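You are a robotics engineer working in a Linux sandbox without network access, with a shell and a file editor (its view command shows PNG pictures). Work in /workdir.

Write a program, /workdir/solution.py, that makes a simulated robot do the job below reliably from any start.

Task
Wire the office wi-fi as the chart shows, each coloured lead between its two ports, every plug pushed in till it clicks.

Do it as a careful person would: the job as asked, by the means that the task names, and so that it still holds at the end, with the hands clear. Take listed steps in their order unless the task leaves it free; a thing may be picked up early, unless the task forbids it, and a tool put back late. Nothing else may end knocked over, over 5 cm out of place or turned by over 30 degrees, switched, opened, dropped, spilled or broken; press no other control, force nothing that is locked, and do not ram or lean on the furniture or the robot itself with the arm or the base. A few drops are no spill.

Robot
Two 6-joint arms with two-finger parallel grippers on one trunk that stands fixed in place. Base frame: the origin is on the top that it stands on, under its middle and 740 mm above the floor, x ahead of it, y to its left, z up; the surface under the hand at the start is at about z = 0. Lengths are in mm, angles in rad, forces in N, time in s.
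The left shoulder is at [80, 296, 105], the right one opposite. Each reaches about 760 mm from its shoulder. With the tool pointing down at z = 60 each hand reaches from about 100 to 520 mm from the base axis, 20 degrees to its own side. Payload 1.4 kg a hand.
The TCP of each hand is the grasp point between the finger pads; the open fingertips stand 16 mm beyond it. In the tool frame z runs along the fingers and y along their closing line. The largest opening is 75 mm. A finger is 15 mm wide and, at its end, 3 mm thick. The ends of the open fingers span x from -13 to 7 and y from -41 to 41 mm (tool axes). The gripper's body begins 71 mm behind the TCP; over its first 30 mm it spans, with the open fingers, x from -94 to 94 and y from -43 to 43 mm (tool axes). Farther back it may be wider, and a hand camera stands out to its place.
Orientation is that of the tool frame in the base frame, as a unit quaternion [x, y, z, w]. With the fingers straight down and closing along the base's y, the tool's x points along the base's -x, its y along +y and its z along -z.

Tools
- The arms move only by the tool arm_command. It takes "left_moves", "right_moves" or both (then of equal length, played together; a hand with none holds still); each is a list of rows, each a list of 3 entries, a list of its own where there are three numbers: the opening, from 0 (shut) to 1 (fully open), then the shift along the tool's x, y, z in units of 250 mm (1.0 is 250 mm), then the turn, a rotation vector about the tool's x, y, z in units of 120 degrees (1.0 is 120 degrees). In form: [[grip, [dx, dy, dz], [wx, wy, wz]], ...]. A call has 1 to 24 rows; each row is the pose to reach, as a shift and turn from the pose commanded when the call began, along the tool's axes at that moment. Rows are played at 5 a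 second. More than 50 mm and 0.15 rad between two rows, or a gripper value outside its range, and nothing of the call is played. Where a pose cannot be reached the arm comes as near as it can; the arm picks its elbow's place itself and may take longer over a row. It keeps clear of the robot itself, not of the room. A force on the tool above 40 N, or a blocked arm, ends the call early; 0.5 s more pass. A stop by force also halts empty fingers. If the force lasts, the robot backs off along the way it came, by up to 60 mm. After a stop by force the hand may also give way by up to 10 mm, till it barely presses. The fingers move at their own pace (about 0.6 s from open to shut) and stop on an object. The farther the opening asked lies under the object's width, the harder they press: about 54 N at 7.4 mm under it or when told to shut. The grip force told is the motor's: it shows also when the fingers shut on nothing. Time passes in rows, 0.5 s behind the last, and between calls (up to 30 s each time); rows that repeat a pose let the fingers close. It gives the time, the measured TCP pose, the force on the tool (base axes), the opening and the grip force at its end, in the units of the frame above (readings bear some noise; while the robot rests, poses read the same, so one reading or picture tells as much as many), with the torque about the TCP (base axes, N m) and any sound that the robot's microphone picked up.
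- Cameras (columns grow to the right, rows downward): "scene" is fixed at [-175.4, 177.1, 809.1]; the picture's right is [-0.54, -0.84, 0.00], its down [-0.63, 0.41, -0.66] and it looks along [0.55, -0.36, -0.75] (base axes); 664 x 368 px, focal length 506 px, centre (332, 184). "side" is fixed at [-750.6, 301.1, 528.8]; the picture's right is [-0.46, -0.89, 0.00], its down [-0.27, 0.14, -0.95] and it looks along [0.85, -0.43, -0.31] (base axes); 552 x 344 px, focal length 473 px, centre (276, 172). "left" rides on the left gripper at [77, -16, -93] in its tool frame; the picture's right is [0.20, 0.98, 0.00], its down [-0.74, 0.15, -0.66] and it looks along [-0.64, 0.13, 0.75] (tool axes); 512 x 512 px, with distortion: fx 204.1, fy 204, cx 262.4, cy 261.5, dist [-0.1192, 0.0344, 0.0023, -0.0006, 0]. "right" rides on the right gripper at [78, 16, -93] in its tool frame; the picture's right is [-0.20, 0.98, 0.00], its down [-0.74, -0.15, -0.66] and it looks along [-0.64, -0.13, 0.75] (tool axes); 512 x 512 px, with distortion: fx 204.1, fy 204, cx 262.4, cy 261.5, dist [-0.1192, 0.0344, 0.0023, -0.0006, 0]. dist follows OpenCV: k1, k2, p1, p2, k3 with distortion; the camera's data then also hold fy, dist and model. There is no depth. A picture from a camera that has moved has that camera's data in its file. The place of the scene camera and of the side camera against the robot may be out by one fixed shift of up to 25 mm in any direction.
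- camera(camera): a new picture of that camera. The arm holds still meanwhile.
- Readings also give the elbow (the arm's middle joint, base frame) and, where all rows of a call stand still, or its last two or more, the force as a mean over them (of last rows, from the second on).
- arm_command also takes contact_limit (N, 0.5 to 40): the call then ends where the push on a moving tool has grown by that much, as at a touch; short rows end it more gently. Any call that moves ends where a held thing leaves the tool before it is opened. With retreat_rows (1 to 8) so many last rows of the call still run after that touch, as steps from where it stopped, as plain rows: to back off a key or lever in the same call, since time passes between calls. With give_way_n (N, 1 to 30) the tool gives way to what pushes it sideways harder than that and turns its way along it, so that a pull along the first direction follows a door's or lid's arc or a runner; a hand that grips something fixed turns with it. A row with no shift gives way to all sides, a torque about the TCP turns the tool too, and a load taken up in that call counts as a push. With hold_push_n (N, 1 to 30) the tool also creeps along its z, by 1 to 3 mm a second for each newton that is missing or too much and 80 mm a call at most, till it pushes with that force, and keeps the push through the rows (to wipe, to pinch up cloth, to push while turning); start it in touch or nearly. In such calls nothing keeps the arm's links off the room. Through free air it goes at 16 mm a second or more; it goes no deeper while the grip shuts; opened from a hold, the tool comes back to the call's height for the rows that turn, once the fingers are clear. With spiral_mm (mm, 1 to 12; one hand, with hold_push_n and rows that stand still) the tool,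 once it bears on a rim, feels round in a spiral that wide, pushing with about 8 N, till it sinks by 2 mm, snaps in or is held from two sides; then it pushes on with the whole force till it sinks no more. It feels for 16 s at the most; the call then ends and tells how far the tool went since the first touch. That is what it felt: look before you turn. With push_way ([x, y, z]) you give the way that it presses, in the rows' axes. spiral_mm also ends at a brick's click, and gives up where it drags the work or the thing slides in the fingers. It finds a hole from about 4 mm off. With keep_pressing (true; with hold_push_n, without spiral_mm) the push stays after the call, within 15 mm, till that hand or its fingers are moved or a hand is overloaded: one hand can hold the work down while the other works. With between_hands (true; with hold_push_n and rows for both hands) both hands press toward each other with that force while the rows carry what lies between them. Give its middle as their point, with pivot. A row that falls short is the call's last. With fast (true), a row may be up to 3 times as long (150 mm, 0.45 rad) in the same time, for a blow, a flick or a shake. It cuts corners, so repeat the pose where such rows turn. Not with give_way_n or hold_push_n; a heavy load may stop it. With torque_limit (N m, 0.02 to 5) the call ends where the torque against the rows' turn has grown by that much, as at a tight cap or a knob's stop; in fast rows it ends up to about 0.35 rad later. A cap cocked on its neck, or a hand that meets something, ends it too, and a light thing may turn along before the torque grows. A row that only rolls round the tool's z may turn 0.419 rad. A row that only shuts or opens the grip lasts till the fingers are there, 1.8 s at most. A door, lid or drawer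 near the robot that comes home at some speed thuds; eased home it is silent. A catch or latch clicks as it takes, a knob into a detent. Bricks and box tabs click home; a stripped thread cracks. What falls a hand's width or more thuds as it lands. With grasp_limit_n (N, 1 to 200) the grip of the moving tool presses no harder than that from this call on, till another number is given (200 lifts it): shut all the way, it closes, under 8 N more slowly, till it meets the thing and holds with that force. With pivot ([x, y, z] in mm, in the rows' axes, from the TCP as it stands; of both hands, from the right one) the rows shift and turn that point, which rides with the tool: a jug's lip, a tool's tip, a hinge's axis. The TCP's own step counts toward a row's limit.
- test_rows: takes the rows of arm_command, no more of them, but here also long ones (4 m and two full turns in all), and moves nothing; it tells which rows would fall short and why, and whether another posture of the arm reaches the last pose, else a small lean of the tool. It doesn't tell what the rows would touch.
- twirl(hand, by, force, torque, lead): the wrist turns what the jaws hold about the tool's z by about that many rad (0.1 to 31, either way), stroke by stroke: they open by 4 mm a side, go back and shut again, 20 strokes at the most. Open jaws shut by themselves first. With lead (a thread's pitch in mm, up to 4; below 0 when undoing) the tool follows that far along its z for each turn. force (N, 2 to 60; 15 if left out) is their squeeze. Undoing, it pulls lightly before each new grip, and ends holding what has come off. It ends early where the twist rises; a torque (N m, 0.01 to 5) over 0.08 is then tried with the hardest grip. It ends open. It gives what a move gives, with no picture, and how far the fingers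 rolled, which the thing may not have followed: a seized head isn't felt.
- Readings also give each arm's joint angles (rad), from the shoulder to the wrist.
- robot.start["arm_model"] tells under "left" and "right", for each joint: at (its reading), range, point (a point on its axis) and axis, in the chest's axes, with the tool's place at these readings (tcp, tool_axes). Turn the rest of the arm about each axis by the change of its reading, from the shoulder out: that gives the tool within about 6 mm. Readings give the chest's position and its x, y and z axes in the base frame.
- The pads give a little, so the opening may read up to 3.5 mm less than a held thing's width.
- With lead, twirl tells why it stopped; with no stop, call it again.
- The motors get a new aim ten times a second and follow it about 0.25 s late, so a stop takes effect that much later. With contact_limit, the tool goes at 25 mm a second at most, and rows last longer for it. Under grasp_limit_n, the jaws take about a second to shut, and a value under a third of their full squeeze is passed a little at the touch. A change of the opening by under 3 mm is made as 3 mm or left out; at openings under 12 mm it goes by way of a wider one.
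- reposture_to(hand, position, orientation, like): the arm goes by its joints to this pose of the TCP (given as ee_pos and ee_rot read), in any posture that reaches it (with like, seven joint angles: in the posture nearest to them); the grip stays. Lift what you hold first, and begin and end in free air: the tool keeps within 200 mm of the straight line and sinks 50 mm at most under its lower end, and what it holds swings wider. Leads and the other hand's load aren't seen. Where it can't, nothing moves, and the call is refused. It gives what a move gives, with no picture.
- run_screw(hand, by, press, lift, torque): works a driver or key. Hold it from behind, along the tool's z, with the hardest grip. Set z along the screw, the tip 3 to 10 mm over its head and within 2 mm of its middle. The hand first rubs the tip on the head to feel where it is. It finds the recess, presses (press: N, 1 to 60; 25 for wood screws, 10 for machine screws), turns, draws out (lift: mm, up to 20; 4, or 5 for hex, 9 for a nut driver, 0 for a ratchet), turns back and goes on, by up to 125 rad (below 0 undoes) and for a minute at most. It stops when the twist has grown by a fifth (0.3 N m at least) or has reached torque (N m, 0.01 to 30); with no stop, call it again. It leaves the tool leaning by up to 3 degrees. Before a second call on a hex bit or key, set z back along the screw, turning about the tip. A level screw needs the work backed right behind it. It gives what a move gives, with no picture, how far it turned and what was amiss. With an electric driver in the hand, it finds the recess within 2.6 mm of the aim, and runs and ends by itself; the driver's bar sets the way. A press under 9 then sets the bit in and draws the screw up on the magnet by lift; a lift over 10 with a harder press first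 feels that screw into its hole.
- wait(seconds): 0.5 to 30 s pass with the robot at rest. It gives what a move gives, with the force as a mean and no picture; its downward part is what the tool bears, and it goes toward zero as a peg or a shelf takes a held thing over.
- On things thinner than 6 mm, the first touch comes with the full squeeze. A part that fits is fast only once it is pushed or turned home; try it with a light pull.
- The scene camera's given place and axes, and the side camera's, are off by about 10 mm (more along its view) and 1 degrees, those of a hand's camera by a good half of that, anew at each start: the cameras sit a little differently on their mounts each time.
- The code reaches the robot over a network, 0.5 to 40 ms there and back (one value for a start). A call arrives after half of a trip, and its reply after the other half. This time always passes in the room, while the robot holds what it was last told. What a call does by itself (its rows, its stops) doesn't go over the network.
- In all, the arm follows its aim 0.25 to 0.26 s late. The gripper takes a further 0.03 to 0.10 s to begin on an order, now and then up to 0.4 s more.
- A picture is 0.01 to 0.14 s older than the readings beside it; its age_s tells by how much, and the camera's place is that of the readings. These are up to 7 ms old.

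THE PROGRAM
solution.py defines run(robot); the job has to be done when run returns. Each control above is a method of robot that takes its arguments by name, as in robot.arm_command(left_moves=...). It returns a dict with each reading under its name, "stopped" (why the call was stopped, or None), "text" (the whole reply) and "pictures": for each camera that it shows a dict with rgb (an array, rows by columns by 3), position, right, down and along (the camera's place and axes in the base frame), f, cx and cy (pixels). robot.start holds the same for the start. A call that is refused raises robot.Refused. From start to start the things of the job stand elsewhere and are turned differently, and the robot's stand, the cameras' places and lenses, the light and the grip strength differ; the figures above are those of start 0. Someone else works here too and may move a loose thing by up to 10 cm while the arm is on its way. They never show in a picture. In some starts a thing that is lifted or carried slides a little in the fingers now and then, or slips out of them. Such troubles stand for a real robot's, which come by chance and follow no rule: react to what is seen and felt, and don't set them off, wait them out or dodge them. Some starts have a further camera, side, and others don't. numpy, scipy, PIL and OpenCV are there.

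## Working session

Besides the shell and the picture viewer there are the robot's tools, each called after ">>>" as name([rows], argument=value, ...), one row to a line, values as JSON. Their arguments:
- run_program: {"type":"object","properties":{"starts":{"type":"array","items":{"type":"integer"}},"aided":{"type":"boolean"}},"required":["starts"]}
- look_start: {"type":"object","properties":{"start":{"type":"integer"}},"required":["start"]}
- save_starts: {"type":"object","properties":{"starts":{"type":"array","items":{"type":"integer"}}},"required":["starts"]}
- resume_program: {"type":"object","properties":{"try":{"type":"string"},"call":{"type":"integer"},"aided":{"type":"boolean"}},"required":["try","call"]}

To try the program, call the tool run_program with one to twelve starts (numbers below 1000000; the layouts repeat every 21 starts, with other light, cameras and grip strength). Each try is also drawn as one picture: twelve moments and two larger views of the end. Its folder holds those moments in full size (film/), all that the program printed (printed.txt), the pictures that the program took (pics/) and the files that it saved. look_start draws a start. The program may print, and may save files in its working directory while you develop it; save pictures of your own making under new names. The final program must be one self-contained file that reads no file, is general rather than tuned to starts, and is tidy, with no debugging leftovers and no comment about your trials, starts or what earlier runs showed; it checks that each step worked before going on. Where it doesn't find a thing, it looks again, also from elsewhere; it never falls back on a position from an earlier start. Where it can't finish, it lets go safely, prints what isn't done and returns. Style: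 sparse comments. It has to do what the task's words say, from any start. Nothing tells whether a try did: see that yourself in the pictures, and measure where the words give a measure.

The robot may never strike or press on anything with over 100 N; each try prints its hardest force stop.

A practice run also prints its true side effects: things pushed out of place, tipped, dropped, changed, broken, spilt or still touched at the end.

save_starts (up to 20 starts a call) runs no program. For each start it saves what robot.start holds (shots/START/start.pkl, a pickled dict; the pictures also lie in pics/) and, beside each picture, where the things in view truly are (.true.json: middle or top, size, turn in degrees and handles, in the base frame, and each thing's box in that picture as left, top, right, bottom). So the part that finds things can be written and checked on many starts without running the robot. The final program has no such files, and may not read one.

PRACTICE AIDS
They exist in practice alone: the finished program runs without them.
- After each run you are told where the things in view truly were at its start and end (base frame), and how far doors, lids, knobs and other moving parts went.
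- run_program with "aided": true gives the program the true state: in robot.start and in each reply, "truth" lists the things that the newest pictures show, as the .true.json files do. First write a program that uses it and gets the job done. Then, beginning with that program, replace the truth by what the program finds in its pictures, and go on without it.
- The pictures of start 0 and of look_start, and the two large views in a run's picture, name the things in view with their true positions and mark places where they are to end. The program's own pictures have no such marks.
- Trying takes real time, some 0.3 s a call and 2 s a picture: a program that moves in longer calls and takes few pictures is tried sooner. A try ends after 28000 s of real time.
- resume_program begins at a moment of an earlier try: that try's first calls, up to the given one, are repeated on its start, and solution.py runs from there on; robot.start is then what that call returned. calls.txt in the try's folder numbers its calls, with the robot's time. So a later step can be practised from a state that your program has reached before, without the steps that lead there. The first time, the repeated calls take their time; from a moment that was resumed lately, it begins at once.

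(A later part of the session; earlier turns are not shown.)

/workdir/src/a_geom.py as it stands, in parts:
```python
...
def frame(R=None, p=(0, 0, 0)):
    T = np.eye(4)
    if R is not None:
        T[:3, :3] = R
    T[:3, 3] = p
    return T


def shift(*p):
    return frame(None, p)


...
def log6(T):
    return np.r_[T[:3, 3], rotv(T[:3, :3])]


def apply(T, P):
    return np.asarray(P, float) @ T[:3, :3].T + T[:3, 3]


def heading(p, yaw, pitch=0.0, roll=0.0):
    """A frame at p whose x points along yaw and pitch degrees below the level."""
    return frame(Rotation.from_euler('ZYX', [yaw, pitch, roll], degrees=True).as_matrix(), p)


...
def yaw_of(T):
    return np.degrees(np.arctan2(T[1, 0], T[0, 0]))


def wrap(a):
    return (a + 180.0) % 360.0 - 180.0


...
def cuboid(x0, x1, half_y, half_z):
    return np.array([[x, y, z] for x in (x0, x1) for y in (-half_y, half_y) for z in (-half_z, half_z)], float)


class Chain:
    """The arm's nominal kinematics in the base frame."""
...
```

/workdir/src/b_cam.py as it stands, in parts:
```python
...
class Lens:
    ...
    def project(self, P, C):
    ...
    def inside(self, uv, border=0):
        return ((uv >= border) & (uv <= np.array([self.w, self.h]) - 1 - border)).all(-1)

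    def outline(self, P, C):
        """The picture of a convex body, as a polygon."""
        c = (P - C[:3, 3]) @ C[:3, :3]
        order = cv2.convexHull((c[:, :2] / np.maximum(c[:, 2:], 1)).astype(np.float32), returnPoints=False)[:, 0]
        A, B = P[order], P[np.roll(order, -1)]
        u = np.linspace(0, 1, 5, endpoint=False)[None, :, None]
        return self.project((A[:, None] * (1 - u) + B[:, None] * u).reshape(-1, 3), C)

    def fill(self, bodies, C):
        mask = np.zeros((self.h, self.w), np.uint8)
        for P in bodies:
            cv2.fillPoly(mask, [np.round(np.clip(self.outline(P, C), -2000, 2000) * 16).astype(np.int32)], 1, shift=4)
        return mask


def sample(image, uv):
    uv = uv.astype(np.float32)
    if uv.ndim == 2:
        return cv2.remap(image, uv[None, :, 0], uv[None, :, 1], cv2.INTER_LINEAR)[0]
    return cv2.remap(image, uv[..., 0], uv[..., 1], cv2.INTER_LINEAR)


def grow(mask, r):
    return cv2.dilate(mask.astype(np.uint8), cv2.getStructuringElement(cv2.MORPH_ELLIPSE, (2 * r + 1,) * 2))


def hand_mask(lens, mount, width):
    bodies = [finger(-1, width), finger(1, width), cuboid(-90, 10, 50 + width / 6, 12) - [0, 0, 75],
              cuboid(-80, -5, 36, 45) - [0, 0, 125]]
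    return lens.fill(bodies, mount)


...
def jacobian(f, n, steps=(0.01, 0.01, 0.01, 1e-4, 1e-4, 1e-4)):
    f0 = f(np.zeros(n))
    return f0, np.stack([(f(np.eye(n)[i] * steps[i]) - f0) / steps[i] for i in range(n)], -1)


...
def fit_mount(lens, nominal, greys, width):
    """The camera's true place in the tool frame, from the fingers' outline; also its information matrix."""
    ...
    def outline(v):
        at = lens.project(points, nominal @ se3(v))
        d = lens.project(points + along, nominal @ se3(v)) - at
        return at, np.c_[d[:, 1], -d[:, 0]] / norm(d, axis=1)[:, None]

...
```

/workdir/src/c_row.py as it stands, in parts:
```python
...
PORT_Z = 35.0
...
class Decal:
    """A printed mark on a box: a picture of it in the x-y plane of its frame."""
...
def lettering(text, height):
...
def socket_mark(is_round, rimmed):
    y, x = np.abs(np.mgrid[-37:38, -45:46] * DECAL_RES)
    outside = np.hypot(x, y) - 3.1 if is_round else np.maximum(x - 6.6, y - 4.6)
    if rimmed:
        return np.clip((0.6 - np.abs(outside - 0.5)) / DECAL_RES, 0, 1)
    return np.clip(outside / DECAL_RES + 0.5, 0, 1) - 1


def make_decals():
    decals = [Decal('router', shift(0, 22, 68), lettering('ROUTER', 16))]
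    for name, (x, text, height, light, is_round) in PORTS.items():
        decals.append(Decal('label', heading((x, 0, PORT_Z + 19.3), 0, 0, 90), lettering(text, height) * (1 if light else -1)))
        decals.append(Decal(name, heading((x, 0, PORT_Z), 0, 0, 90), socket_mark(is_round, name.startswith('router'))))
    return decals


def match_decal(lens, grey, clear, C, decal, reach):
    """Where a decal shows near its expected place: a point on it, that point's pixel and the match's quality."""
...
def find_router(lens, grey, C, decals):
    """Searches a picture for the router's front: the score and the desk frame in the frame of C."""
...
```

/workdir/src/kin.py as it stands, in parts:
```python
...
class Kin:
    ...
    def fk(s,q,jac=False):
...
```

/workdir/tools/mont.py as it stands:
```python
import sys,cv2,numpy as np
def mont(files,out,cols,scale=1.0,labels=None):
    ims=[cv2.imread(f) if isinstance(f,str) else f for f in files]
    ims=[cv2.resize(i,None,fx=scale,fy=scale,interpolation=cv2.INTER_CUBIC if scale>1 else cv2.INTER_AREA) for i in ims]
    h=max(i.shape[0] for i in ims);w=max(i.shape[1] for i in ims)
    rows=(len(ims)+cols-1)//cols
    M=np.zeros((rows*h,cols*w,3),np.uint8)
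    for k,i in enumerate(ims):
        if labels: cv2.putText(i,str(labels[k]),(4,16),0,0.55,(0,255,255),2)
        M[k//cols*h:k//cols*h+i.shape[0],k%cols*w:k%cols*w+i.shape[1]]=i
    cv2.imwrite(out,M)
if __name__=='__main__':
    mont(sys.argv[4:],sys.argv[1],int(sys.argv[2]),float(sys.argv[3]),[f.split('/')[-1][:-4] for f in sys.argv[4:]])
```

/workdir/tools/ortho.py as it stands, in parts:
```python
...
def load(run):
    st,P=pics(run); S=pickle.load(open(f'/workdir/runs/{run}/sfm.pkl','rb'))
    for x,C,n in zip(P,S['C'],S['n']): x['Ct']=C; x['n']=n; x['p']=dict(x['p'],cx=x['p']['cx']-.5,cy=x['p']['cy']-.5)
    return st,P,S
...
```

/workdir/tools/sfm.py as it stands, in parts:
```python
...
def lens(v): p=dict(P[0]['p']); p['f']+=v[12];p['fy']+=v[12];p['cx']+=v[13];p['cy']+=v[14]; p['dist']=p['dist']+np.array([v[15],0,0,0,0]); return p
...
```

View /workdir/view/m0.png

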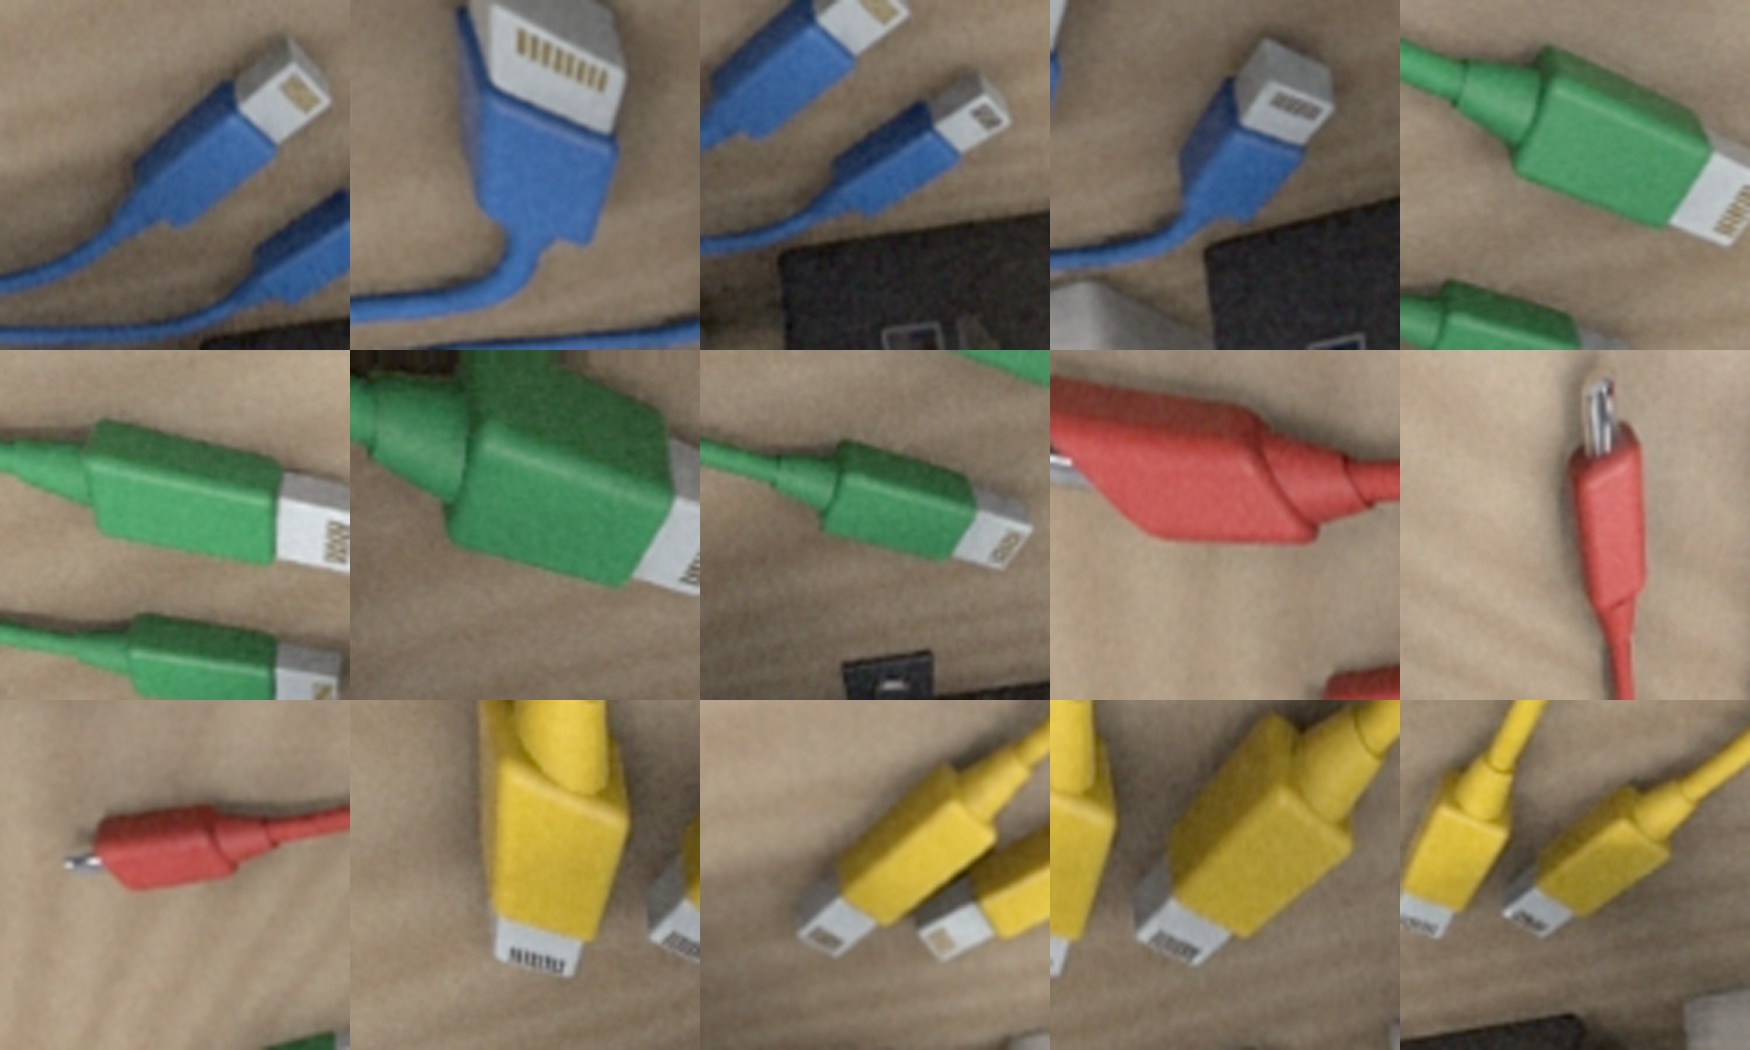

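```bash
cd /workdir; python3 - <<'E'
s=open('src/c_row.py').read()
s=s.replace("""    decals = [Decal('router', shift(0, 22, 68), lettering('ROUTER', 16))]""","""    decals = [Decal('router', shift(0.3, 22.2, 68.4), lettering('ROUTER', 16))]""")
s=s.replace("""        decals.append(Decal('label', heading((x, 0, PORT_Z + 19.3), 0, 0, 90), lettering(text, height) * (1 if light else -1)))
        decals.append(Decal(name, heading((x, 0, PORT_Z), 0, 0, 90), socket_mark(is_round, name.startswith('router'))))
""","""        label = heading((x - 0.1 - 0.65 * (text == 'WAN'), 0, PORT_Z + 19.0), 0, 0, 90)
        decals.append(Decal('label', label, lettering(text, height) * (1 if light else -1)))
        decals.append(Decal(name, heading((x, -0.9, PORT_Z), 0, 0, 90), socket_mark(is_round, name.startswith('router'))))
""")
open('src/c_row.py','w').write(s)
E
cat > src/d_calib.py <<'E'
# ---------------------------------------------------------------- where the hand truly is

PLAY = np.array([2.9, 0.7, 0.5, 0.6, 1.8, 1.2]) * 1e-3
OFFSET, SLACK, SAG, LENGTH, MOUNT = np.s_[6:12], np.s_[12:18], np.s_[18:24], np.s_[24:39], np.s_[39:45]
PICTURE_SPREAD = np.array([0.2, 0.2, 0.2, 0.001, 0.001, 0.001])
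PIXEL_NOISE = 0.15


class View:
    """A picture of the hand camera, with the arm's state when it was taken."""

    def __init__(self, picture, q, slack, width):
        self.rgb = np.asarray(picture['rgb']).astype(np.float32)
        self.grey = self.rgb.mean(2)
        axes = np.array([picture['right'], picture['down'], picture['along']], float).T
        self.read = frame(Rotation.from_matrix(axes).as_matrix(), picture['position'])
        self.q, self.slack, self.width = q, slack.copy(), width
        self.points, self.pixels = np.zeros((0, 3)), np.zeros((0, 2))
        self.C = self.tool = self.hand = None


class Calibration:
    """The errors of the arm's readings (base, joint offsets, play, sag, links, camera), fitted to the boxes' labels."""

    def __init__(self, chain, lens, nominal):
        self.chain, self.lens, self.nominal = chain, lens, nominal
        self.decals, self.views, self.base = make_decals(), [], np.eye(4)
        self.mean, spread = np.zeros(45), np.ones(45)
        spread[:6] = 60, 60, 15, 0.03, 0.03, 0.2
        spread[OFFSET] = 1e-4, 0.02, 0.02, 0.025, 0.025, 0.03
        self.mean[SLACK], spread[SLACK] = PLAY, PLAY * 0.25
        self.mean[SAG], spread[SAG] = (0, 7e-4, 7e-4, 0.006, 0.015, 0), (1e-5, 5e-4, 1e-3, 0.003, 0.006, 1e-5)
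        spread[LENGTH] = 0.8
        self.information = np.diag(spread ** -2.0)
        self.theta = self.mean.copy()

    def set_mount(self, v, information):
        self.mean[MOUNT] = self.theta[MOUNT] = v
        self.information[MOUNT, MOUNT] = information

    @property
    def mount(self):
        return self.nominal @ se3(self.theta[MOUNT])

    def effects(self, q, slack):
        """Maps from the parameters to the joints' errors and to the shift that the links' errors cause."""
        T, p, axes = self.chain.links(q)
        masses = [(1.2, (p[1] + p[2]) / 2, 2), (0.9, (p[2] + p[3]) / 2, 3), (0.4, p[3], 3), (0.4, p[4], 5),
                  (0.7, apply(T, (-44, 0, -100)), 6)]
        levers = np.array([sum(m * (c - p[i]) for m, c, link in masses if link > i) for i in range(6)])
        torque = (np.cross(levers, (0, 0, -9.81e-3)) * axes).sum(1)
        joints, links = np.zeros((6, 45)), np.zeros((3, 45))
        joints[:, OFFSET], joints[:, SLACK], joints[:, SAG] = np.eye(6), -np.diag(slack), np.diag(torque)
        across = np.cross(axes[:5], [axes[1], p[2] - p[1], p[3] - p[2], axes[4], axes[5]])
        across /= norm(across, axis=1)[:, None]
        links[:, LENGTH] = np.vstack([axes[:5], across, np.cross(axes[:5], across)]).T
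        return inv(T), joints, links

    def correction(self, q, slack):
        """What turns a read pose into the true one in the desk frame."""
        undo, joints, links = self.effects(q, slack)
        return se3(self.theta) @ self.base @ shift(*links @ self.theta) @ self.chain.fk(q + joints @ self.theta) @ undo

    def predict(self, view):
        return self.correction(view.q, view.slack) @ view.read @ se3(self.theta[MOUNT])

    def sensitivity(self, view, C):
        _, joints, links = self.effects(view.q, view.slack)
        _, p, axes = self.chain.links(view.q + joints @ self.theta)
        B, R = se3(self.theta) @ self.base, C[:3, :3]
        p, axes = apply(B, p), axes @ B[:3, :3].T
        A = np.hstack([np.cross(axes, C[:3, 3] - p) @ R, axes @ R]).T @ joints
        A[:3] += R.T @ B[:3, :3] @ links
        A[:3, :3] = A[3:, 3:6] = R.T
        A[:3, 3:6] = (np.cross(np.eye(3), C[:3, 3]) @ R).T
        A[:, MOUNT] = np.eye(6)
        return A

    def observe(self, view, C, reach, hidden=None):
        clear = 1 - grow(view.hand if hidden is None else view.hand | hidden, 2)
        found = [m for m in (match_decal(self.lens, view.grey, clear, C, d, reach) for d in self.decals) if m]
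        view.points = np.array([m[0] for m in found]).reshape(-1, 3)
        view.pixels = np.array([m[1] for m in found]).reshape(-1, 2)

    def settle(self, view, spread=PICTURE_SPREAD, tolerance=2.0):
        """Fits one picture's own pose; returns the pull of its marks on the predicted pose."""
        C, e = self.predict(view), np.zeros(6)
        pull, H = np.zeros(6), np.zeros((6, 6))
        if len(view.points):
            r, J = jacobian(lambda v: (self.lens.project(view.points, C @ se3(v)) - view.pixels).ravel(), 6)
            for scale in tolerance * np.array([16, 6, 2, 1, 1]):
                miss = ((r + J @ e).reshape(-1, 2) ** 2).sum(1) / (scale * PIXEL_NOISE) ** 2
                w = np.repeat(1 / (1 + miss), 2) / PIXEL_NOISE ** 2
                H, g = J.T @ (J * w[:, None]), J.T @ (w * r)
                e = -np.linalg.solve(H + np.diag(spread ** -2.0), g)
            view.misfit = norm((r + J @ e).reshape(-1, 2), axis=1)
            share = inv(np.eye(6) + H * spread ** 2)
            pull, H = share @ g, share @ H
        view.C = C @ se3(e)
        view.tool = view.C @ inv(self.mount)
        return C, pull, H

    def fit(self, rounds=2, tolerance=2.0):
        for _ in range(rounds):
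            H, g = self.information.copy(), self.information @ (self.theta - self.mean)
            for view in self.views:
                C, pull, h = self.settle(view, tolerance=tolerance)
                A = self.sensitivity(view, C)
                H, g = H + A.T @ h @ A, g + A.T @ pull
            self.theta -= np.linalg.solve(H, g)
        for view in self.views:
            self.settle(view, tolerance=tolerance)

    def acquire(self, views):
        """Finds the row in the pictures and fits everything to it; false if the row isn't in them."""
        self.views = list(views)
        v, information = fit_mount(self.lens, self.nominal, [view.grey for view in views], np.median([view.width for view in views]))
        self.set_mount(v, information)
        for view in views:
            view.hand = hand_mask(self.lens, self.mount, view.width)
        starts = sorted(((find_router(self.lens, view.grey, view.read @ se3(v), self.decals), view) for view in views[1:-1]),
                        key=lambda s: -s[0][0])
        for (score, desk), first in starts:
            if score < 0.6:
                break
            self.base = inv(heading((*desk[:2, 3], 0), yaw_of(desk)))
            self.theta, self.views = self.mean.copy(), [first]
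            self.observe(first, inv(desk) @ first.read @ se3(v), 8)
            self.fit(4, 30)
            for view in sorted(views, key=lambda other: norm(other.read[:3, 3] - first.read[:3, 3])):
                self.observe(view, self.predict(view), 16)
                self.views += [view] * (view is not first)
                self.fit(2, 30)
                self.fit(2, 6)
            for reach in (6, 3):
                for view in views:
                    self.observe(view, view.C, reach)
                self.fit(3)
            if sum((view.misfit < 0.5).sum() for view in views if len(view.points)) >= 5 * len(views):
                return True
        return False

    def add(self, view, hidden=None):
        view.hand = hand_mask(self.lens, self.mount, view.width)
        self.observe(view, self.predict(view), 6, hidden)
        self.settle(view, PICTURE_SPREAD * 4)
        self.observe(view, view.C, 3, hidden)
        self.views.append(view)
        self.fit(1)


E
cat > tools/lib.py <<'E'
import sys,pickle,time,os
sys.path.insert(0,'/workdir/tools')
from mont import mont
for n in sorted(os.listdir('/workdir/src')):
    if n[1]=='_' and n[0]<'w' and n.endswith('.py'): exec(compile(open('/workdir/src/'+n).read(),n,'exec'))
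np.set_printoptions(suppress=True,precision=2,linewidth=200)
U=np.array([1,1,1,57.3,57.3,57.3])
def rpose(r): return frame(Rotation.from_quat(r['right_ee_rot']).as_matrix(),r['right_ee_pos'])
def oldviews(run):
    L=pickle.load(open(f'/workdir/runs/{run}/log.pkl','rb')); st=L[0][1]; ch=Chain(st); V=[]; q0=None
    for t,r in L:
        if 'right' in r['pictures']:
            q=np.array(r['last']['right_joint angles'])[ch.used]; v=View(r['pictures']['right'],q,np.zeros(6) if q0 is None else np.sign(q-q0),r['last']['right_width']); v.T=rpose(r['last']); v.truth=r.get('truth'); V.append(v); q0=q
    M=inv(V[0].T)@V[0].read; M=M@se3(np.mean([log6(inv(M)@inv(v.T)@v.read) for v in V],0))
    return Calibration(ch,Lens(st['pictures']['right']),M),V
E
cat > tools/t_cal.py <<'E'
from lib import *
for run in ('004_start0','004_start12','004_start19'):
    cal,V=oldviews(run); t=time.time()
    ok=cal.acquire([V[i] for i in (3,17,21,23,7)]); print(ok,time.time()-t,[len(v.points) for v in cal.views],np.median(np.concatenate([v.misfit for v in cal.views])))
    P0=[cal.predict(v) for v in V]; E=[]
    for v in V:
        if v not in cal.views: p=cal.predict(v); t=time.time(); cal.add(v); E.append(log6(inv(p)@v.C)*U)
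    print(time.time()-t,'seq err',np.std(E,0)); print('5-view err',np.std([log6(inv(p)@v.C)*U for p,v in zip(P0,V)],0), np.mean([v.C[:3,3]-p[:3,3] for p,v in zip(P0,V)],0))
    print(log6(inv(se3(cal.theta)@cal.base))*U,np.degrees(cal.theta[OFFSET]),cal.theta[SLACK]*1e3,cal.theta[SAG]*1e3,(cal.theta[MOUNT]-cal.mean[MOUNT])*U)
    pickle.dump((cal,V),open(f'/workdir/view/cal_{run}.pkl','wb'))
E
cd tools; python3 t_cal.py
```

```text
True 4.33128547668457 [13, 9, 10, 12, 10] 0.07770097578511048
0.09288239479064941 seq err [0.31 0.19 0.36 0.05 0.06 0.05]
5-view err [0.6  0.28 0.63 0.05 0.09 0.06] [-0.42 -0.07 -0.17]
[ 364.6  -131.49   -5.84    1.      0.98  -44.65] [-0.    0.74  0.48 -0.63 -0.95 -1.63] [2.93 0.67 0.48 0.64 1.91 1.35] [ 0.    0.81  0.79  7.38 28.38 -0.  ] [-0.84  0.06 -0.64 -0.06  0.32 -0.17]
True 4.532259225845337 [14, 9, 10, 14, 12] 0.08085054985457944
0.09406280517578125 seq err [0.13 0.23 0.16 0.05 0.05 0.05]
5-view err [0.22 0.21 0.2  0.07 0.05 0.05] [-0.01 -0.1  -0.44]
[393.46 -98.74  -0.54   1.27   0.3  -44.95] [-0.    0.29  0.21  1.82 -0.41 -2.63] [3.03 0.71 0.47 0.53 1.71 1.14] [ 0.    0.62  0.85  5.96 26.47 -0.  ] [ 0.82 -0.11  0.04 -0.08 -0.34  0.12]
True 5.065534830093384 [10, 9, 13, 12, 14] 0.07907668773676474
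0.20591950416564941 seq err [0.22 0.18 0.21 0.04 0.05 0.05]
5-view err [0.2  0.15 0.18 0.04 0.06 0.08] [-0.01 -0.42 -0.84]
[ 396.7  -100.74   -4.34    0.74    0.71  -45.3 ] [ 0.    0.62  0.01  1.25  0.76 -0.49] [2.46 0.69 0.56 0.6  1.46 1.14] [ 0.    0.83  1.23  6.71 27.84 -0.  ] [-1.13  0.1  -0.32  0.02  0.45 -0.2 ]
```

```bash
cd /workdir; sed -i 's/(0, 7e-4, 7e-4, 0.006, 0.015, 0), (1e-5, 5e-4, 1e-3, 0.003, 0.006, 1e-5)/(0, 7e-4, 9e-4, 0.007, 0.025, 0), (1e-5, 4e-4, 8e-4, 0.003, 0.006, 1e-5)/' src/d_calib.py; cd tools; python3 - <<'E'
from lib import *
rows={}
for i in range(40):
    st=pickle.load(open(f'/workdir/shots/{i}/start.pkl','rb'))
    im=cv2.GaussianBlur(st['pictures']['right']['rgb'],(0,0),1); h=cv2.cvtColor(im,cv2.COLOR_RGB2HSV)[:330].astype(int); im=im[:330]
    H,S,V=h[...,0]*2,h[...,1]/255,h[...,2]
    for n,m in dict(wood=(H>15)&(H<40)&(S>.2)&(S<.55)&(V>70),red=((H<12)|(H>345))&(S>.55)&(V>60),yellow=(H>40)&(H<60)&(S>.6)&(V>60),green=(H>110)&(H<160)&(S>.4)&(V>50),blue=(H>200)&(H<240)&(S>.45)&(V>60)).items():
        m=cv2.erode(m.astype(np.uint8),np.ones((4,4)))>0
        if m.sum()>30: rows.setdefault(n,[]).append(np.r_[np.median(im[m],0),np.median(H[m]+360*(H[m]<20)*(n=='red')),np.median(S[m]),np.percentile(S[m],[2,98])])
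    g=st['pictures']['right']['rgb'].astype(float)[450:500,230:320].mean(2); rows.setdefault('noise',[]).append([g.mean(),(g-cv2.GaussianBlur(g,(0,0),2)).std()])
for n,r in rows.items(): print(n,len(r),'\n',np.percentile(r,[0,50,100],axis=0))
E
```

```text
wood 40 
 [[ 85.    75.    64.    28.     0.22   0.2    0.25]
 [118.5  101.5   82.5   32.     0.3    0.23   0.34]
 [149.   127.   103.    34.     0.45   0.33   0.48]]
green 40 
 [[ 35.    80.    46.   120.     0.42   0.4    0.56]
 [ 58.5  112.    72.   136.     0.5    0.44   0.6 ]
 [ 79.   143.    95.   146.     0.6    0.56   0.65]]
blue 40 
 [[ 24.    47.    83.   218.     0.61   0.51   0.69]
 [ 39.5   70.   128.   218.     0.69   0.64   0.74]
 [ 61.    99.   169.   220.     0.75   0.7    0.79]]
noise 40 
 [[21.02  0.56]
 [33.12  1.78]
 [52.65  5.47]]
red 4 
 [[ 92.    30.    27.   362.     0.6    0.56   0.71]
 [130.    49.    46.5  362.     0.64   0.59   0.72]
 [145.    61.    58.5  362.     0.7    0.65   0.73]]
yellow 20 
 [[143.   125.    32.    42.     0.67   0.61   0.72]
 [183.5  152.5   48.    48.     0.71   0.67   0.79]
 [230.   200.    73.    50.     0.84   0.82   0.86]]
```

```bash
cd /workdir; cat > src/e_plug.py <<'E'
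# ---------------------------------------------------------------- plugs

HALF_BODY = 13.0
BOOT_END = -25.0


def ring(x, r):
    a = np.arange(12) * np.pi / 6
    return np.c_[np.full(12, x), r * np.cos(a), r * np.sin(a)]


class Shape:
    """A plug in its own frame: the origin is the body's middle, x points to the tip, z is up when it is plugged in."""

    def __init__(self, barrel):
        self.barrel = barrel
        self.half_width, self.tip, bevel = (6.0, 23.0, 1.3) if barrel else (7.0, 26.0, 0.8)
        half = np.array([HALF_BODY, self.half_width, 6.0])
        self.body = np.vstack([cuboid(-1, 1, 1, 1) * (half - bevel * (1 - axis)) for axis in np.eye(3)])
        self.boot = np.vstack([ring(-HALF_BODY, 4.6), ring(BOOT_END, 2.7)])
        self.cord = np.vstack([ring(BOOT_END, 4.0), ring(BOOT_END - 14, 12.0)])
        self.nose = np.vstack([ring(HALF_BODY, 2.75), ring(self.tip, 2.75)]) if barrel else cuboid(HALF_BODY, self.tip, 5.85, 4)


SHAPES = {colour: Shape(colour == 'red') for colour in CHART}


def tint(view, colour):
    """How much of each pixel has a lead's colour, from 0 to 1."""
    if colour not in view.tints:
        r, g, b = np.moveaxis(cv2.GaussianBlur(view.rgb, (0, 0), 0.6), 2, 0)
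        excess, none, full = {'red': (r - g - np.abs(g - b), 0.0, 0.29), 'yellow': (np.minimum(r, g) - b, 0.08, 0.24),
                              'green': (g - np.maximum(r, b), -0.03, 0.14), 'blue': (b - np.maximum(r, g), -0.03, 0.2)}[colour]
        view.tints[colour] = np.clip((excess / (r + g + b + 20) - none) / (full - none), 0, 1)
    return view.tints[colour]


class Patch:
    """The part of a picture round a plug, to be compared with drawings of that plug."""

    def __init__(self, lens, view, C, colour, pose, border, ignore=None):
        self.lens, self.C, self.shape = lens, C, SHAPES[colour]
        uv = lens.project(apply(pose, np.vstack([self.shape.body, self.shape.boot])), C)
        self.corner = np.maximum(uv.min(0).astype(int) - border, 0)
        x1, y1 = np.minimum(uv.max(0).astype(int) + border + 2, [lens.w, lens.h])
        self.usable = lens.inside(uv).mean() > 0.7 and min(x1 - self.corner[0], y1 - self.corner[1]) > 6
        if not self.usable:
            return
        region = np.s_[self.corner[1]:y1, self.corner[0]:x1]
        self.seen, self.clear = tint(view, colour)[region], 1 - grow(view.hand[region], 1)
        if ignore is not None:
            self.clear = self.clear * (1 - ignore[region])
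        for other in CHART:
            if other != colour:
                self.clear = self.clear * np.where(grow(tint(view, other)[region] > 0.6, 1), 0.3, 1)
        self.usable = (self.draw(pose) * self.clear).sum() > 0.3 * self.draw(pose).sum() > 6

    def paint(self, pose, parts):
        canvas = np.zeros(np.array(self.seen.shape) * 4, np.uint8)
        for points, value in parts:
            polygon = (self.lens.outline(apply(pose, points), self.C) - self.corner + 0.5) * 4 - 0.5
            cv2.fillPoly(canvas, [np.round(np.clip(polygon, -3000, 3000) * 16).astype(np.int32)], value, shift=4)
        return cv2.resize(canvas, self.seen.shape[::-1], interpolation=cv2.INTER_AREA).astype(np.float32) / 255

    def draw(self, pose, blur=1.0):
        parts = [(self.shape.body, 255), (self.shape.boot, 255)]
        if (inv(pose) @ self.C)[0, 3] > HALF_BODY:
            parts.append((self.shape.nose, 0))
        return cv2.GaussianBlur(self.paint(pose, parts), (0, 0), blur)

    def weights(self, pose, drawn, band):
        return grow(drawn > 0.5, band) * self.clear * ((self.paint(pose, [(self.shape.cord, 255)]) < 0.5) | (drawn > 0.9))

    def mismatch(self, pose):
        """The share of the plug's area that is wrong, in it or close round it."""
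        drawn = self.draw(pose)
        w = self.weights(pose, drawn, max(2, round(np.sqrt(drawn.sum()) / 8)))
        error = np.maximum(np.abs(self.seen - drawn) - 0.2, 0) / 0.8
        return (w * error * np.where(self.seen > drawn, 0.7, 1)).sum() / max((w * drawn).sum(), 1)


def fit_plug(patches, pose, expected, spread, blurs=(2.5, 2.5, 1.6, 1.6, 1.0, 1.0, 1.0)):
    """Refines a plug's pose; `expected` gives the pose that is likely (within `spread`) for a pose."""
    steps = (0.4, 0.4, 0.4, 0.04, 0.03, 0.03)
    for blur in blurs:
        H = np.diag(spread ** -2.0)
        g = H @ log6(inv(expected(pose)) @ pose)
        for patch in patches:
            extra = np.sqrt(blur * blur - 0.99)
            seen = cv2.GaussianBlur(patch.seen * patch.clear, (0, 0), extra) / (cv2.GaussianBlur(patch.clear, (0, 0), extra) + 1e-3)
            drawn = patch.draw(pose, blur)
            J = np.stack([(patch.draw(pose @ se3(d), blur) - patch.draw(pose @ se3(-d), blur)).ravel() / (2 * d.sum())
                          for d in np.diag(steps)], -1)
            r = (drawn - seen).ravel()
            w = patch.weights(pose, drawn, round(2 * blur)).ravel() / (0.2 ** 2 + r * r)
            H, g = H + J.T @ (J * w[:, None]) / 2, g + J.T @ (w * r) / 2
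        step = -np.linalg.solve(H, g)
        pose = pose @ se3(step * min(1.3, 4 / max(norm(step[:3]), 15 * norm(step[3:]), 1e-6)))
    return pose


LYING_SPREAD = np.array([30, 30, 1.0, 0.05, 0.05, 1.0])


def lying(pose):
    """The nearest pose flat on the desk."""
    roll = np.degrees(np.arctan2(pose[2, 1], pose[2, 2]))
    return heading((*pose[:2, 3], 6.2), yaw_of(pose), 0, 90 * round(roll / 90))


def find_plugs(lens, view, colour, ignore=None, near=None, radius=60):
    """The loose plugs of a colour that a picture shows on the desk: (mismatch, pose), best first."""
    x, y = np.meshgrid(np.arange(-480, 520, 1.25), np.arange(-420, 30, 1.25))
    uv = lens.project(np.dstack([x, y, np.full_like(x, 7)]), view.C)
    ignore = np.zeros_like(view.hand) if ignore is None else ignore.copy()
    flat = sample(np.clip(2 * tint(view, colour) - 0.5, 0, 1) * (1 - ignore), uv)
    disc = cv2.getStructuringElement(cv2.MORPH_ELLIPSE, (11, 11)).astype(np.float32)
    solid = cv2.filter2D(flat, -1, disc / disc.sum())
    solid = (solid > 0.72) * (solid + 0.5 * cv2.GaussianBlur(flat, (0, 0), 7))
    solid[np.hypot(x - view.C[0, 3], y - view.C[1, 3]) > min(2.6 * view.C[2, 3] + 60, 330)] = 0
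    if near is not None:
        solid[np.hypot(x - near[0], y - near[1]) > radius] = 0
    found = []
    for _ in range(5):
        k = np.unravel_index(solid.argmax(), solid.shape)
        if solid[k] <= 0 or len(found) == 2:
            break
        solid[np.hypot(x - x[k], y - y[k]) < 11] = 0
        starts = [heading((x[k], y[k], 6.2), yaw) @ shift(along, 0, 0) for yaw in range(0, 360, 20) for along in (-4, 4)]
        border = round(32 * lens.f[0] / norm(starts[0][:3, 3] - view.C[:3, 3]))
        patch = Patch(lens, view, view.C, colour, starts[0], border, ignore)
        if not patch.usable:
            continue
        first = min(starts, key=patch.mismatch)
        other = min((s for s in starts if abs(wrap(yaw_of(s) - yaw_of(first))) > 100), key=patch.mismatch)
        fits = []
        for pose in (first, other):
            close = Patch(lens, view, view.C, colour, pose, border // 3, ignore)
            if close.usable:
                pose = fit_plug([close], pose, lying, LYING_SPREAD * [1, 1, 0.3, 0.3, 0.3, 1], (3.5, 2.5, 2.5, 1.6, 1.6))
                pose = fit_plug([close], pose, lying, LYING_SPREAD, (1.0, 1.0, 1.0))
                fits.append((close.mismatch(pose), pose))
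        if fits and min(f[0] for f in fits) < 0.2:
            found.append(min(fits, key=lambda f: f[0]))
            pose = found[-1][1]
            local = apply(inv(pose), np.dstack([x, y, np.full_like(x, 6)]))
            solid[(np.abs(local[..., 0] + 4) < 24) & (np.abs(local[..., 1]) < 10)] = 0
            ignore |= lens.fill([apply(pose, SHAPES[colour].body)], view.C)
    return sorted(found, key=lambda f: f[0])


E
sed -i 's/        self.C = self.tool = self.hand = None/        self.C = self.tool = self.hand = None\n        self.tints = {}/' src/d_calib.py
cd tools; python3 t_cal.py >/dev/null; cat > t_plug.py <<'E'
from lib import *
for run in ('004_start0','004_start12','004_start19'):
    cal,V=pickle.load(open(f'/workdir/view/cal_{run}.pkl','rb')); F={}; t=time.time()
    for i,v in enumerate(V):
        if i not in (0,1,3,5,7,17,19,21,23,24): continue
        for c in CHART:
            for m,p in find_plugs(cal.lens,v,c):
                for k in F:
                    if k[0]==c and norm(p[:2,3]-k[1:])<12: break
                else: k=(c,*p[:2,3].round())
                F.setdefault(k,[]).append((i,m,p))
    print(run,time.time()-t)
    for k in sorted(F):
        A=np.array([[*p[:3,3],yaw_of(p)%360,m*100] for i,m,p in F[k]]); pa=[Patch(cal.lens,V[i],V[i].C,k[0],F[k][0][2],8) for i,_,_ in F[k]]
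        p=fit_plug([a for a in pa if a.usable],F[k][0][2],lying,LYING_SPREAD*[1,1,5,3,3,1])
        print(k[0],len(A),A.mean(0),A.std(0),'joint',p[:3,3],Rotation.from_matrix(p[:3,:3]).as_euler('ZYX',degrees=True))
E
python3 t_plug.py
```

```text
004_start0 5.648364305496216
blue 9 [ 79.58 -34.84   4.85 213.58   1.15] [0.86 0.62 0.89 1.35 1.1 ] joint [ 80.   -33.98   3.67] [-146.63    0.98  -12.25]
blue 7 [101.76 -65.61   5.34 213.99   0.43] [0.28 0.36 0.68 1.75 0.41] joint [101.84 -65.3    4.54] [-146.06    1.53   -8.19]
green 6 [ -21.74 -104.05    6.65  210.5     4.33] [ 0.73  0.94  0.94 87.57  5.25] joint [ -22.93 -103.14    5.93] [149.52   3.36  -2.61]
green 8 [ -4.91 -70.4    6.34 150.06   0.58] [0.48 0.38 0.61 2.95 0.21] joint [ -5.01 -69.81   5.11] [150.66   2.45  -1.74]
red 2 [-100.66 -191.52    4.86  319.08    0.48] [2.94 0.06 0.39 0.02 0.36] joint [-100.78 -191.31    8.67] [-38.88  -2.93  11.11]
red 2 [ -78.2  -159.81    4.26  322.41    0.45] [2.86 0.05 0.07 0.52 0.03] joint [ -78.7  -160.36    7.99] [-34.79  -0.83  -7.58]
yellow 6 [-139.91  -61.23    6.46   61.52    4.97] [ 1.39  0.65  0.75 66.32  5.08] joint [-140.36  -60.34    5.09] [31.36  3.63  0.3 ]
yellow 6 [-113.2   -70.78    6.43   96.66    5.6 ] [ 1.84  0.4   0.5  73.94  7.01] joint [-117.29  -73.02    8.01] [-159.77   -7.09    2.42]
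004_start12 5.459277868270874
blue 10 [ 62.86 -62.27   4.29 152.83   2.13] [0.94 0.73 1.   1.93 1.85] joint [ 62.68 -62.89   4.34] [154.03   1.09 -33.54]
blue 10 [ 77.04 -31.03   5.11 163.81   2.6 ] [ 1.49  3.24  1.21 36.41  1.71] joint [ 77.92 -28.81   3.83] [151.56   0.43  23.04]
green 4 [  87.57 -188.43    7.37  190.28    0.56] [1.36 0.43 0.91 0.85 0.15] joint [  86.47 -188.63    9.02] [-169.75    7.56   -5.08]
green 3 [  97.65 -225.23    7.36  193.51    1.88] [2.16 0.67 0.86 2.31 1.37] joint [  95.67 -225.23   10.14] [-164.28    4.98    7.79]
red 2 [-112.86 -180.02    5.93  337.07    0.73] [1.82 0.28 0.98 1.02 0.12] joint [-111.67 -180.68    8.17] [-21.09  -0.16   3.31]
red 4 [ -97.65 -144.89    6.06  338.63    0.67] [1.39 0.63 1.28 1.7  0.36] joint [ -97.53 -145.49    7.03] [-20.91  -0.14  10.72]
yellow 7 [-52.61 -79.73   6.69 328.27   0.32] [0.97 0.8  0.8  1.71 0.22] joint [-51.91 -78.9    5.49] [-31.71   1.7   -0.44]
yellow 10 [-31.32 -48.1    5.89 328.54   0.47] [0.92 0.28 0.6  1.67 0.28] joint [-31.08 -47.16   4.64] [-31.65   1.89   2.64]
004_start19 4.7537877559661865
blue 8 [143.21 -69.97   4.07 168.44   2.69] [ 0.82  1.27  1.26 61.01  2.34] joint [142.61 -70.48   4.53] [146.41   0.85 -26.95]
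blue 7 [163.34 -39.49   5.17 173.42   3.68] [ 1.44  1.45  1.35 68.43  2.69] joint [163.89 -38.49   4.12] [143.43   1.61  23.37]
green 3 [  71.12 -204.44    6.91  161.36    1.24] [2.89 0.75 1.49 2.19 0.38] joint [  68.39 -205.16    9.68] [161.6    6.19   0.7 ]
green 6 [  80.69 -168.54    7.2   190.25    3.23] [ 0.98  0.96  1.58 67.86  4.13] joint [  80.28 -168.89    7.44] [158.24   6.97  -9.9 ]
red 2 [ -42.06 -203.05    6.15  331.04    0.83] [1.98 0.03 0.67 0.68 0.39] joint [ -42.65 -203.64    8.75] [-27.82   0.49  -1.47]
red 4 [ -24.36 -169.01    5.38  332.72    0.97] [1.4  0.45 1.34 2.39 0.81] joint [ -24.63 -169.61    6.64] [-27.41   0.09  18.31]
yellow 6 [-114.8   -71.56    6.43  337.58    0.43] [0.6  0.76 0.8  0.92 0.24] joint [-114.39  -70.78    5.27] [-22.45   1.71  -0.42]
yellow 6 [-99.22 -37.8    6.19 339.36   0.7 ] [1.33 0.97 0.71 2.57 0.47] joint [-98.88 -36.27   4.82] [-21.85   2.4    0.55]
```

```bash
cd /workdir/tools; cat > t_desk.py <<'E'
from lib import *
from scipy.optimize import minimize
for run in ('004_start0','004_start12','004_start19'):
    cal,V=pickle.load(open(f'/workdir/view/cal_{run}.pkl','rb')); I=[]
    for v in V:
        bad=grow(v.hand|(sum(tint(v,c) for c in CHART)>.3)|(v.rgb[...,0]<v.rgb[...,2]*1.15),5)
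        I.append((v.C,np.log(v.grey+5),1-bad))
    def cost(z,x0,y0):
        tt,ss=np.meshgrid(np.arange(x0-110,x0+110,1.),np.arange(y0-35,y0+35,1.)); G=np.dstack([tt,ss,0*tt+z]); acc=acc2=n=0
        for C,g,ok in I:
            uv=cal.lens.project(G,C); im=sample(g,uv); ok=cv2.erode((sample(ok,uv)>0).astype(np.uint8),np.ones((13,13)))
            d=(cv2.GaussianBlur(im,(0,0),1)-cv2.GaussianBlur(im,(0,0),3))*ok; acc=acc+d; acc2=acc2+d*d; n=n+ok
        return ((acc**2-acc2).sum()/(acc2*(n-1.)).sum())
    for y0 in (-50,-120,-190):
        o=[]
        for x0 in (-150,0,150):
            Z=np.arange(-5,6,1.); c=np.array([cost(z,x0,y0) for z in Z]); k=np.clip(c.argmax(),1,9); o.append((round(Z[k]+(c[k-1]-c[k+1])/2/(c[k-1]+c[k+1]-2*c[k]),2),round(c[k],2)))
        print(run,y0,np.array(o).ravel())
E
python3 t_desk.py; cat >> lib.py <<'E'
def overlay(lens,v,C,colour,pose,half=40,k=4,img=None):
    S=SHAPES[colour]; c=lens.project(pose[:3,3],C); o=np.round(c).astype(int)-half
    im=(np.clip(v.rgb/200,0,1)**.7*255).astype(np.uint8) if img is None else np.dstack([np.uint8(img*255)]*3)
    im=np.pad(im,((200,200),(200,200),(0,0)))[max(o[1]+200,0):,max(o[0]+200,0):][:2*half,:2*half]
    im=cv2.resize(im,None,fx=k,fy=k,interpolation=cv2.INTER_CUBIC)[...,::-1].copy()
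    for P in (S.body,S.boot,S.nose): cv2.polylines(im,[np.int32(((lens.outline(apply(pose,P),C)-o+.5)*k-.5)*16)],True,(255,0,255),1,cv2.LINE_AA,4)
    return im
E
python3 - <<'E'
from lib import *
cal,V=pickle.load(open(f'/workdir/view/cal_004_start19.pkl','rb')); T=[];T2=[]
for i in (3,5,17,21):
    v=V[i]
    for c in ('blue','green'):
        for m,p in find_plugs(cal.lens,v,c)[:1]:
            T.append(overlay(cal.lens,v,v.C,c,p,35,3.5)); T2.append(overlay(cal.lens,v,v.C,c,p,35,3.5,tint(v,c)))
mont(T+T2,'/workdir/view/m0.png',len(T))
E
```

```text
004_start0 -50 [-1.99  0.77 -1.87  0.77 -1.08  0.79]
004_start0 -120 [-0.53  0.82 -0.28  0.8  -0.35  0.77]
004_start0 -190 [3.43 0.81 2.5  0.78 2.1  0.73]
004_start12 -50 [-1.19  0.85 -1.31  0.82 -2.08  0.79]
004_start12 -120 [-0.15  0.84  0.19  0.84  0.47  0.84]
004_start12 -190 [1.99 0.77 5.81 0.79 3.25 0.79]
004_start19 -50 [-1.6   0.62 -1.64  0.61 -1.85  0.61]
004_start19 -120 [0.13 0.72 0.11 0.7  0.39 0.69]
004_start19 -190 [3.11 0.73 1.02 0.73 1.38 0.7 ]
```

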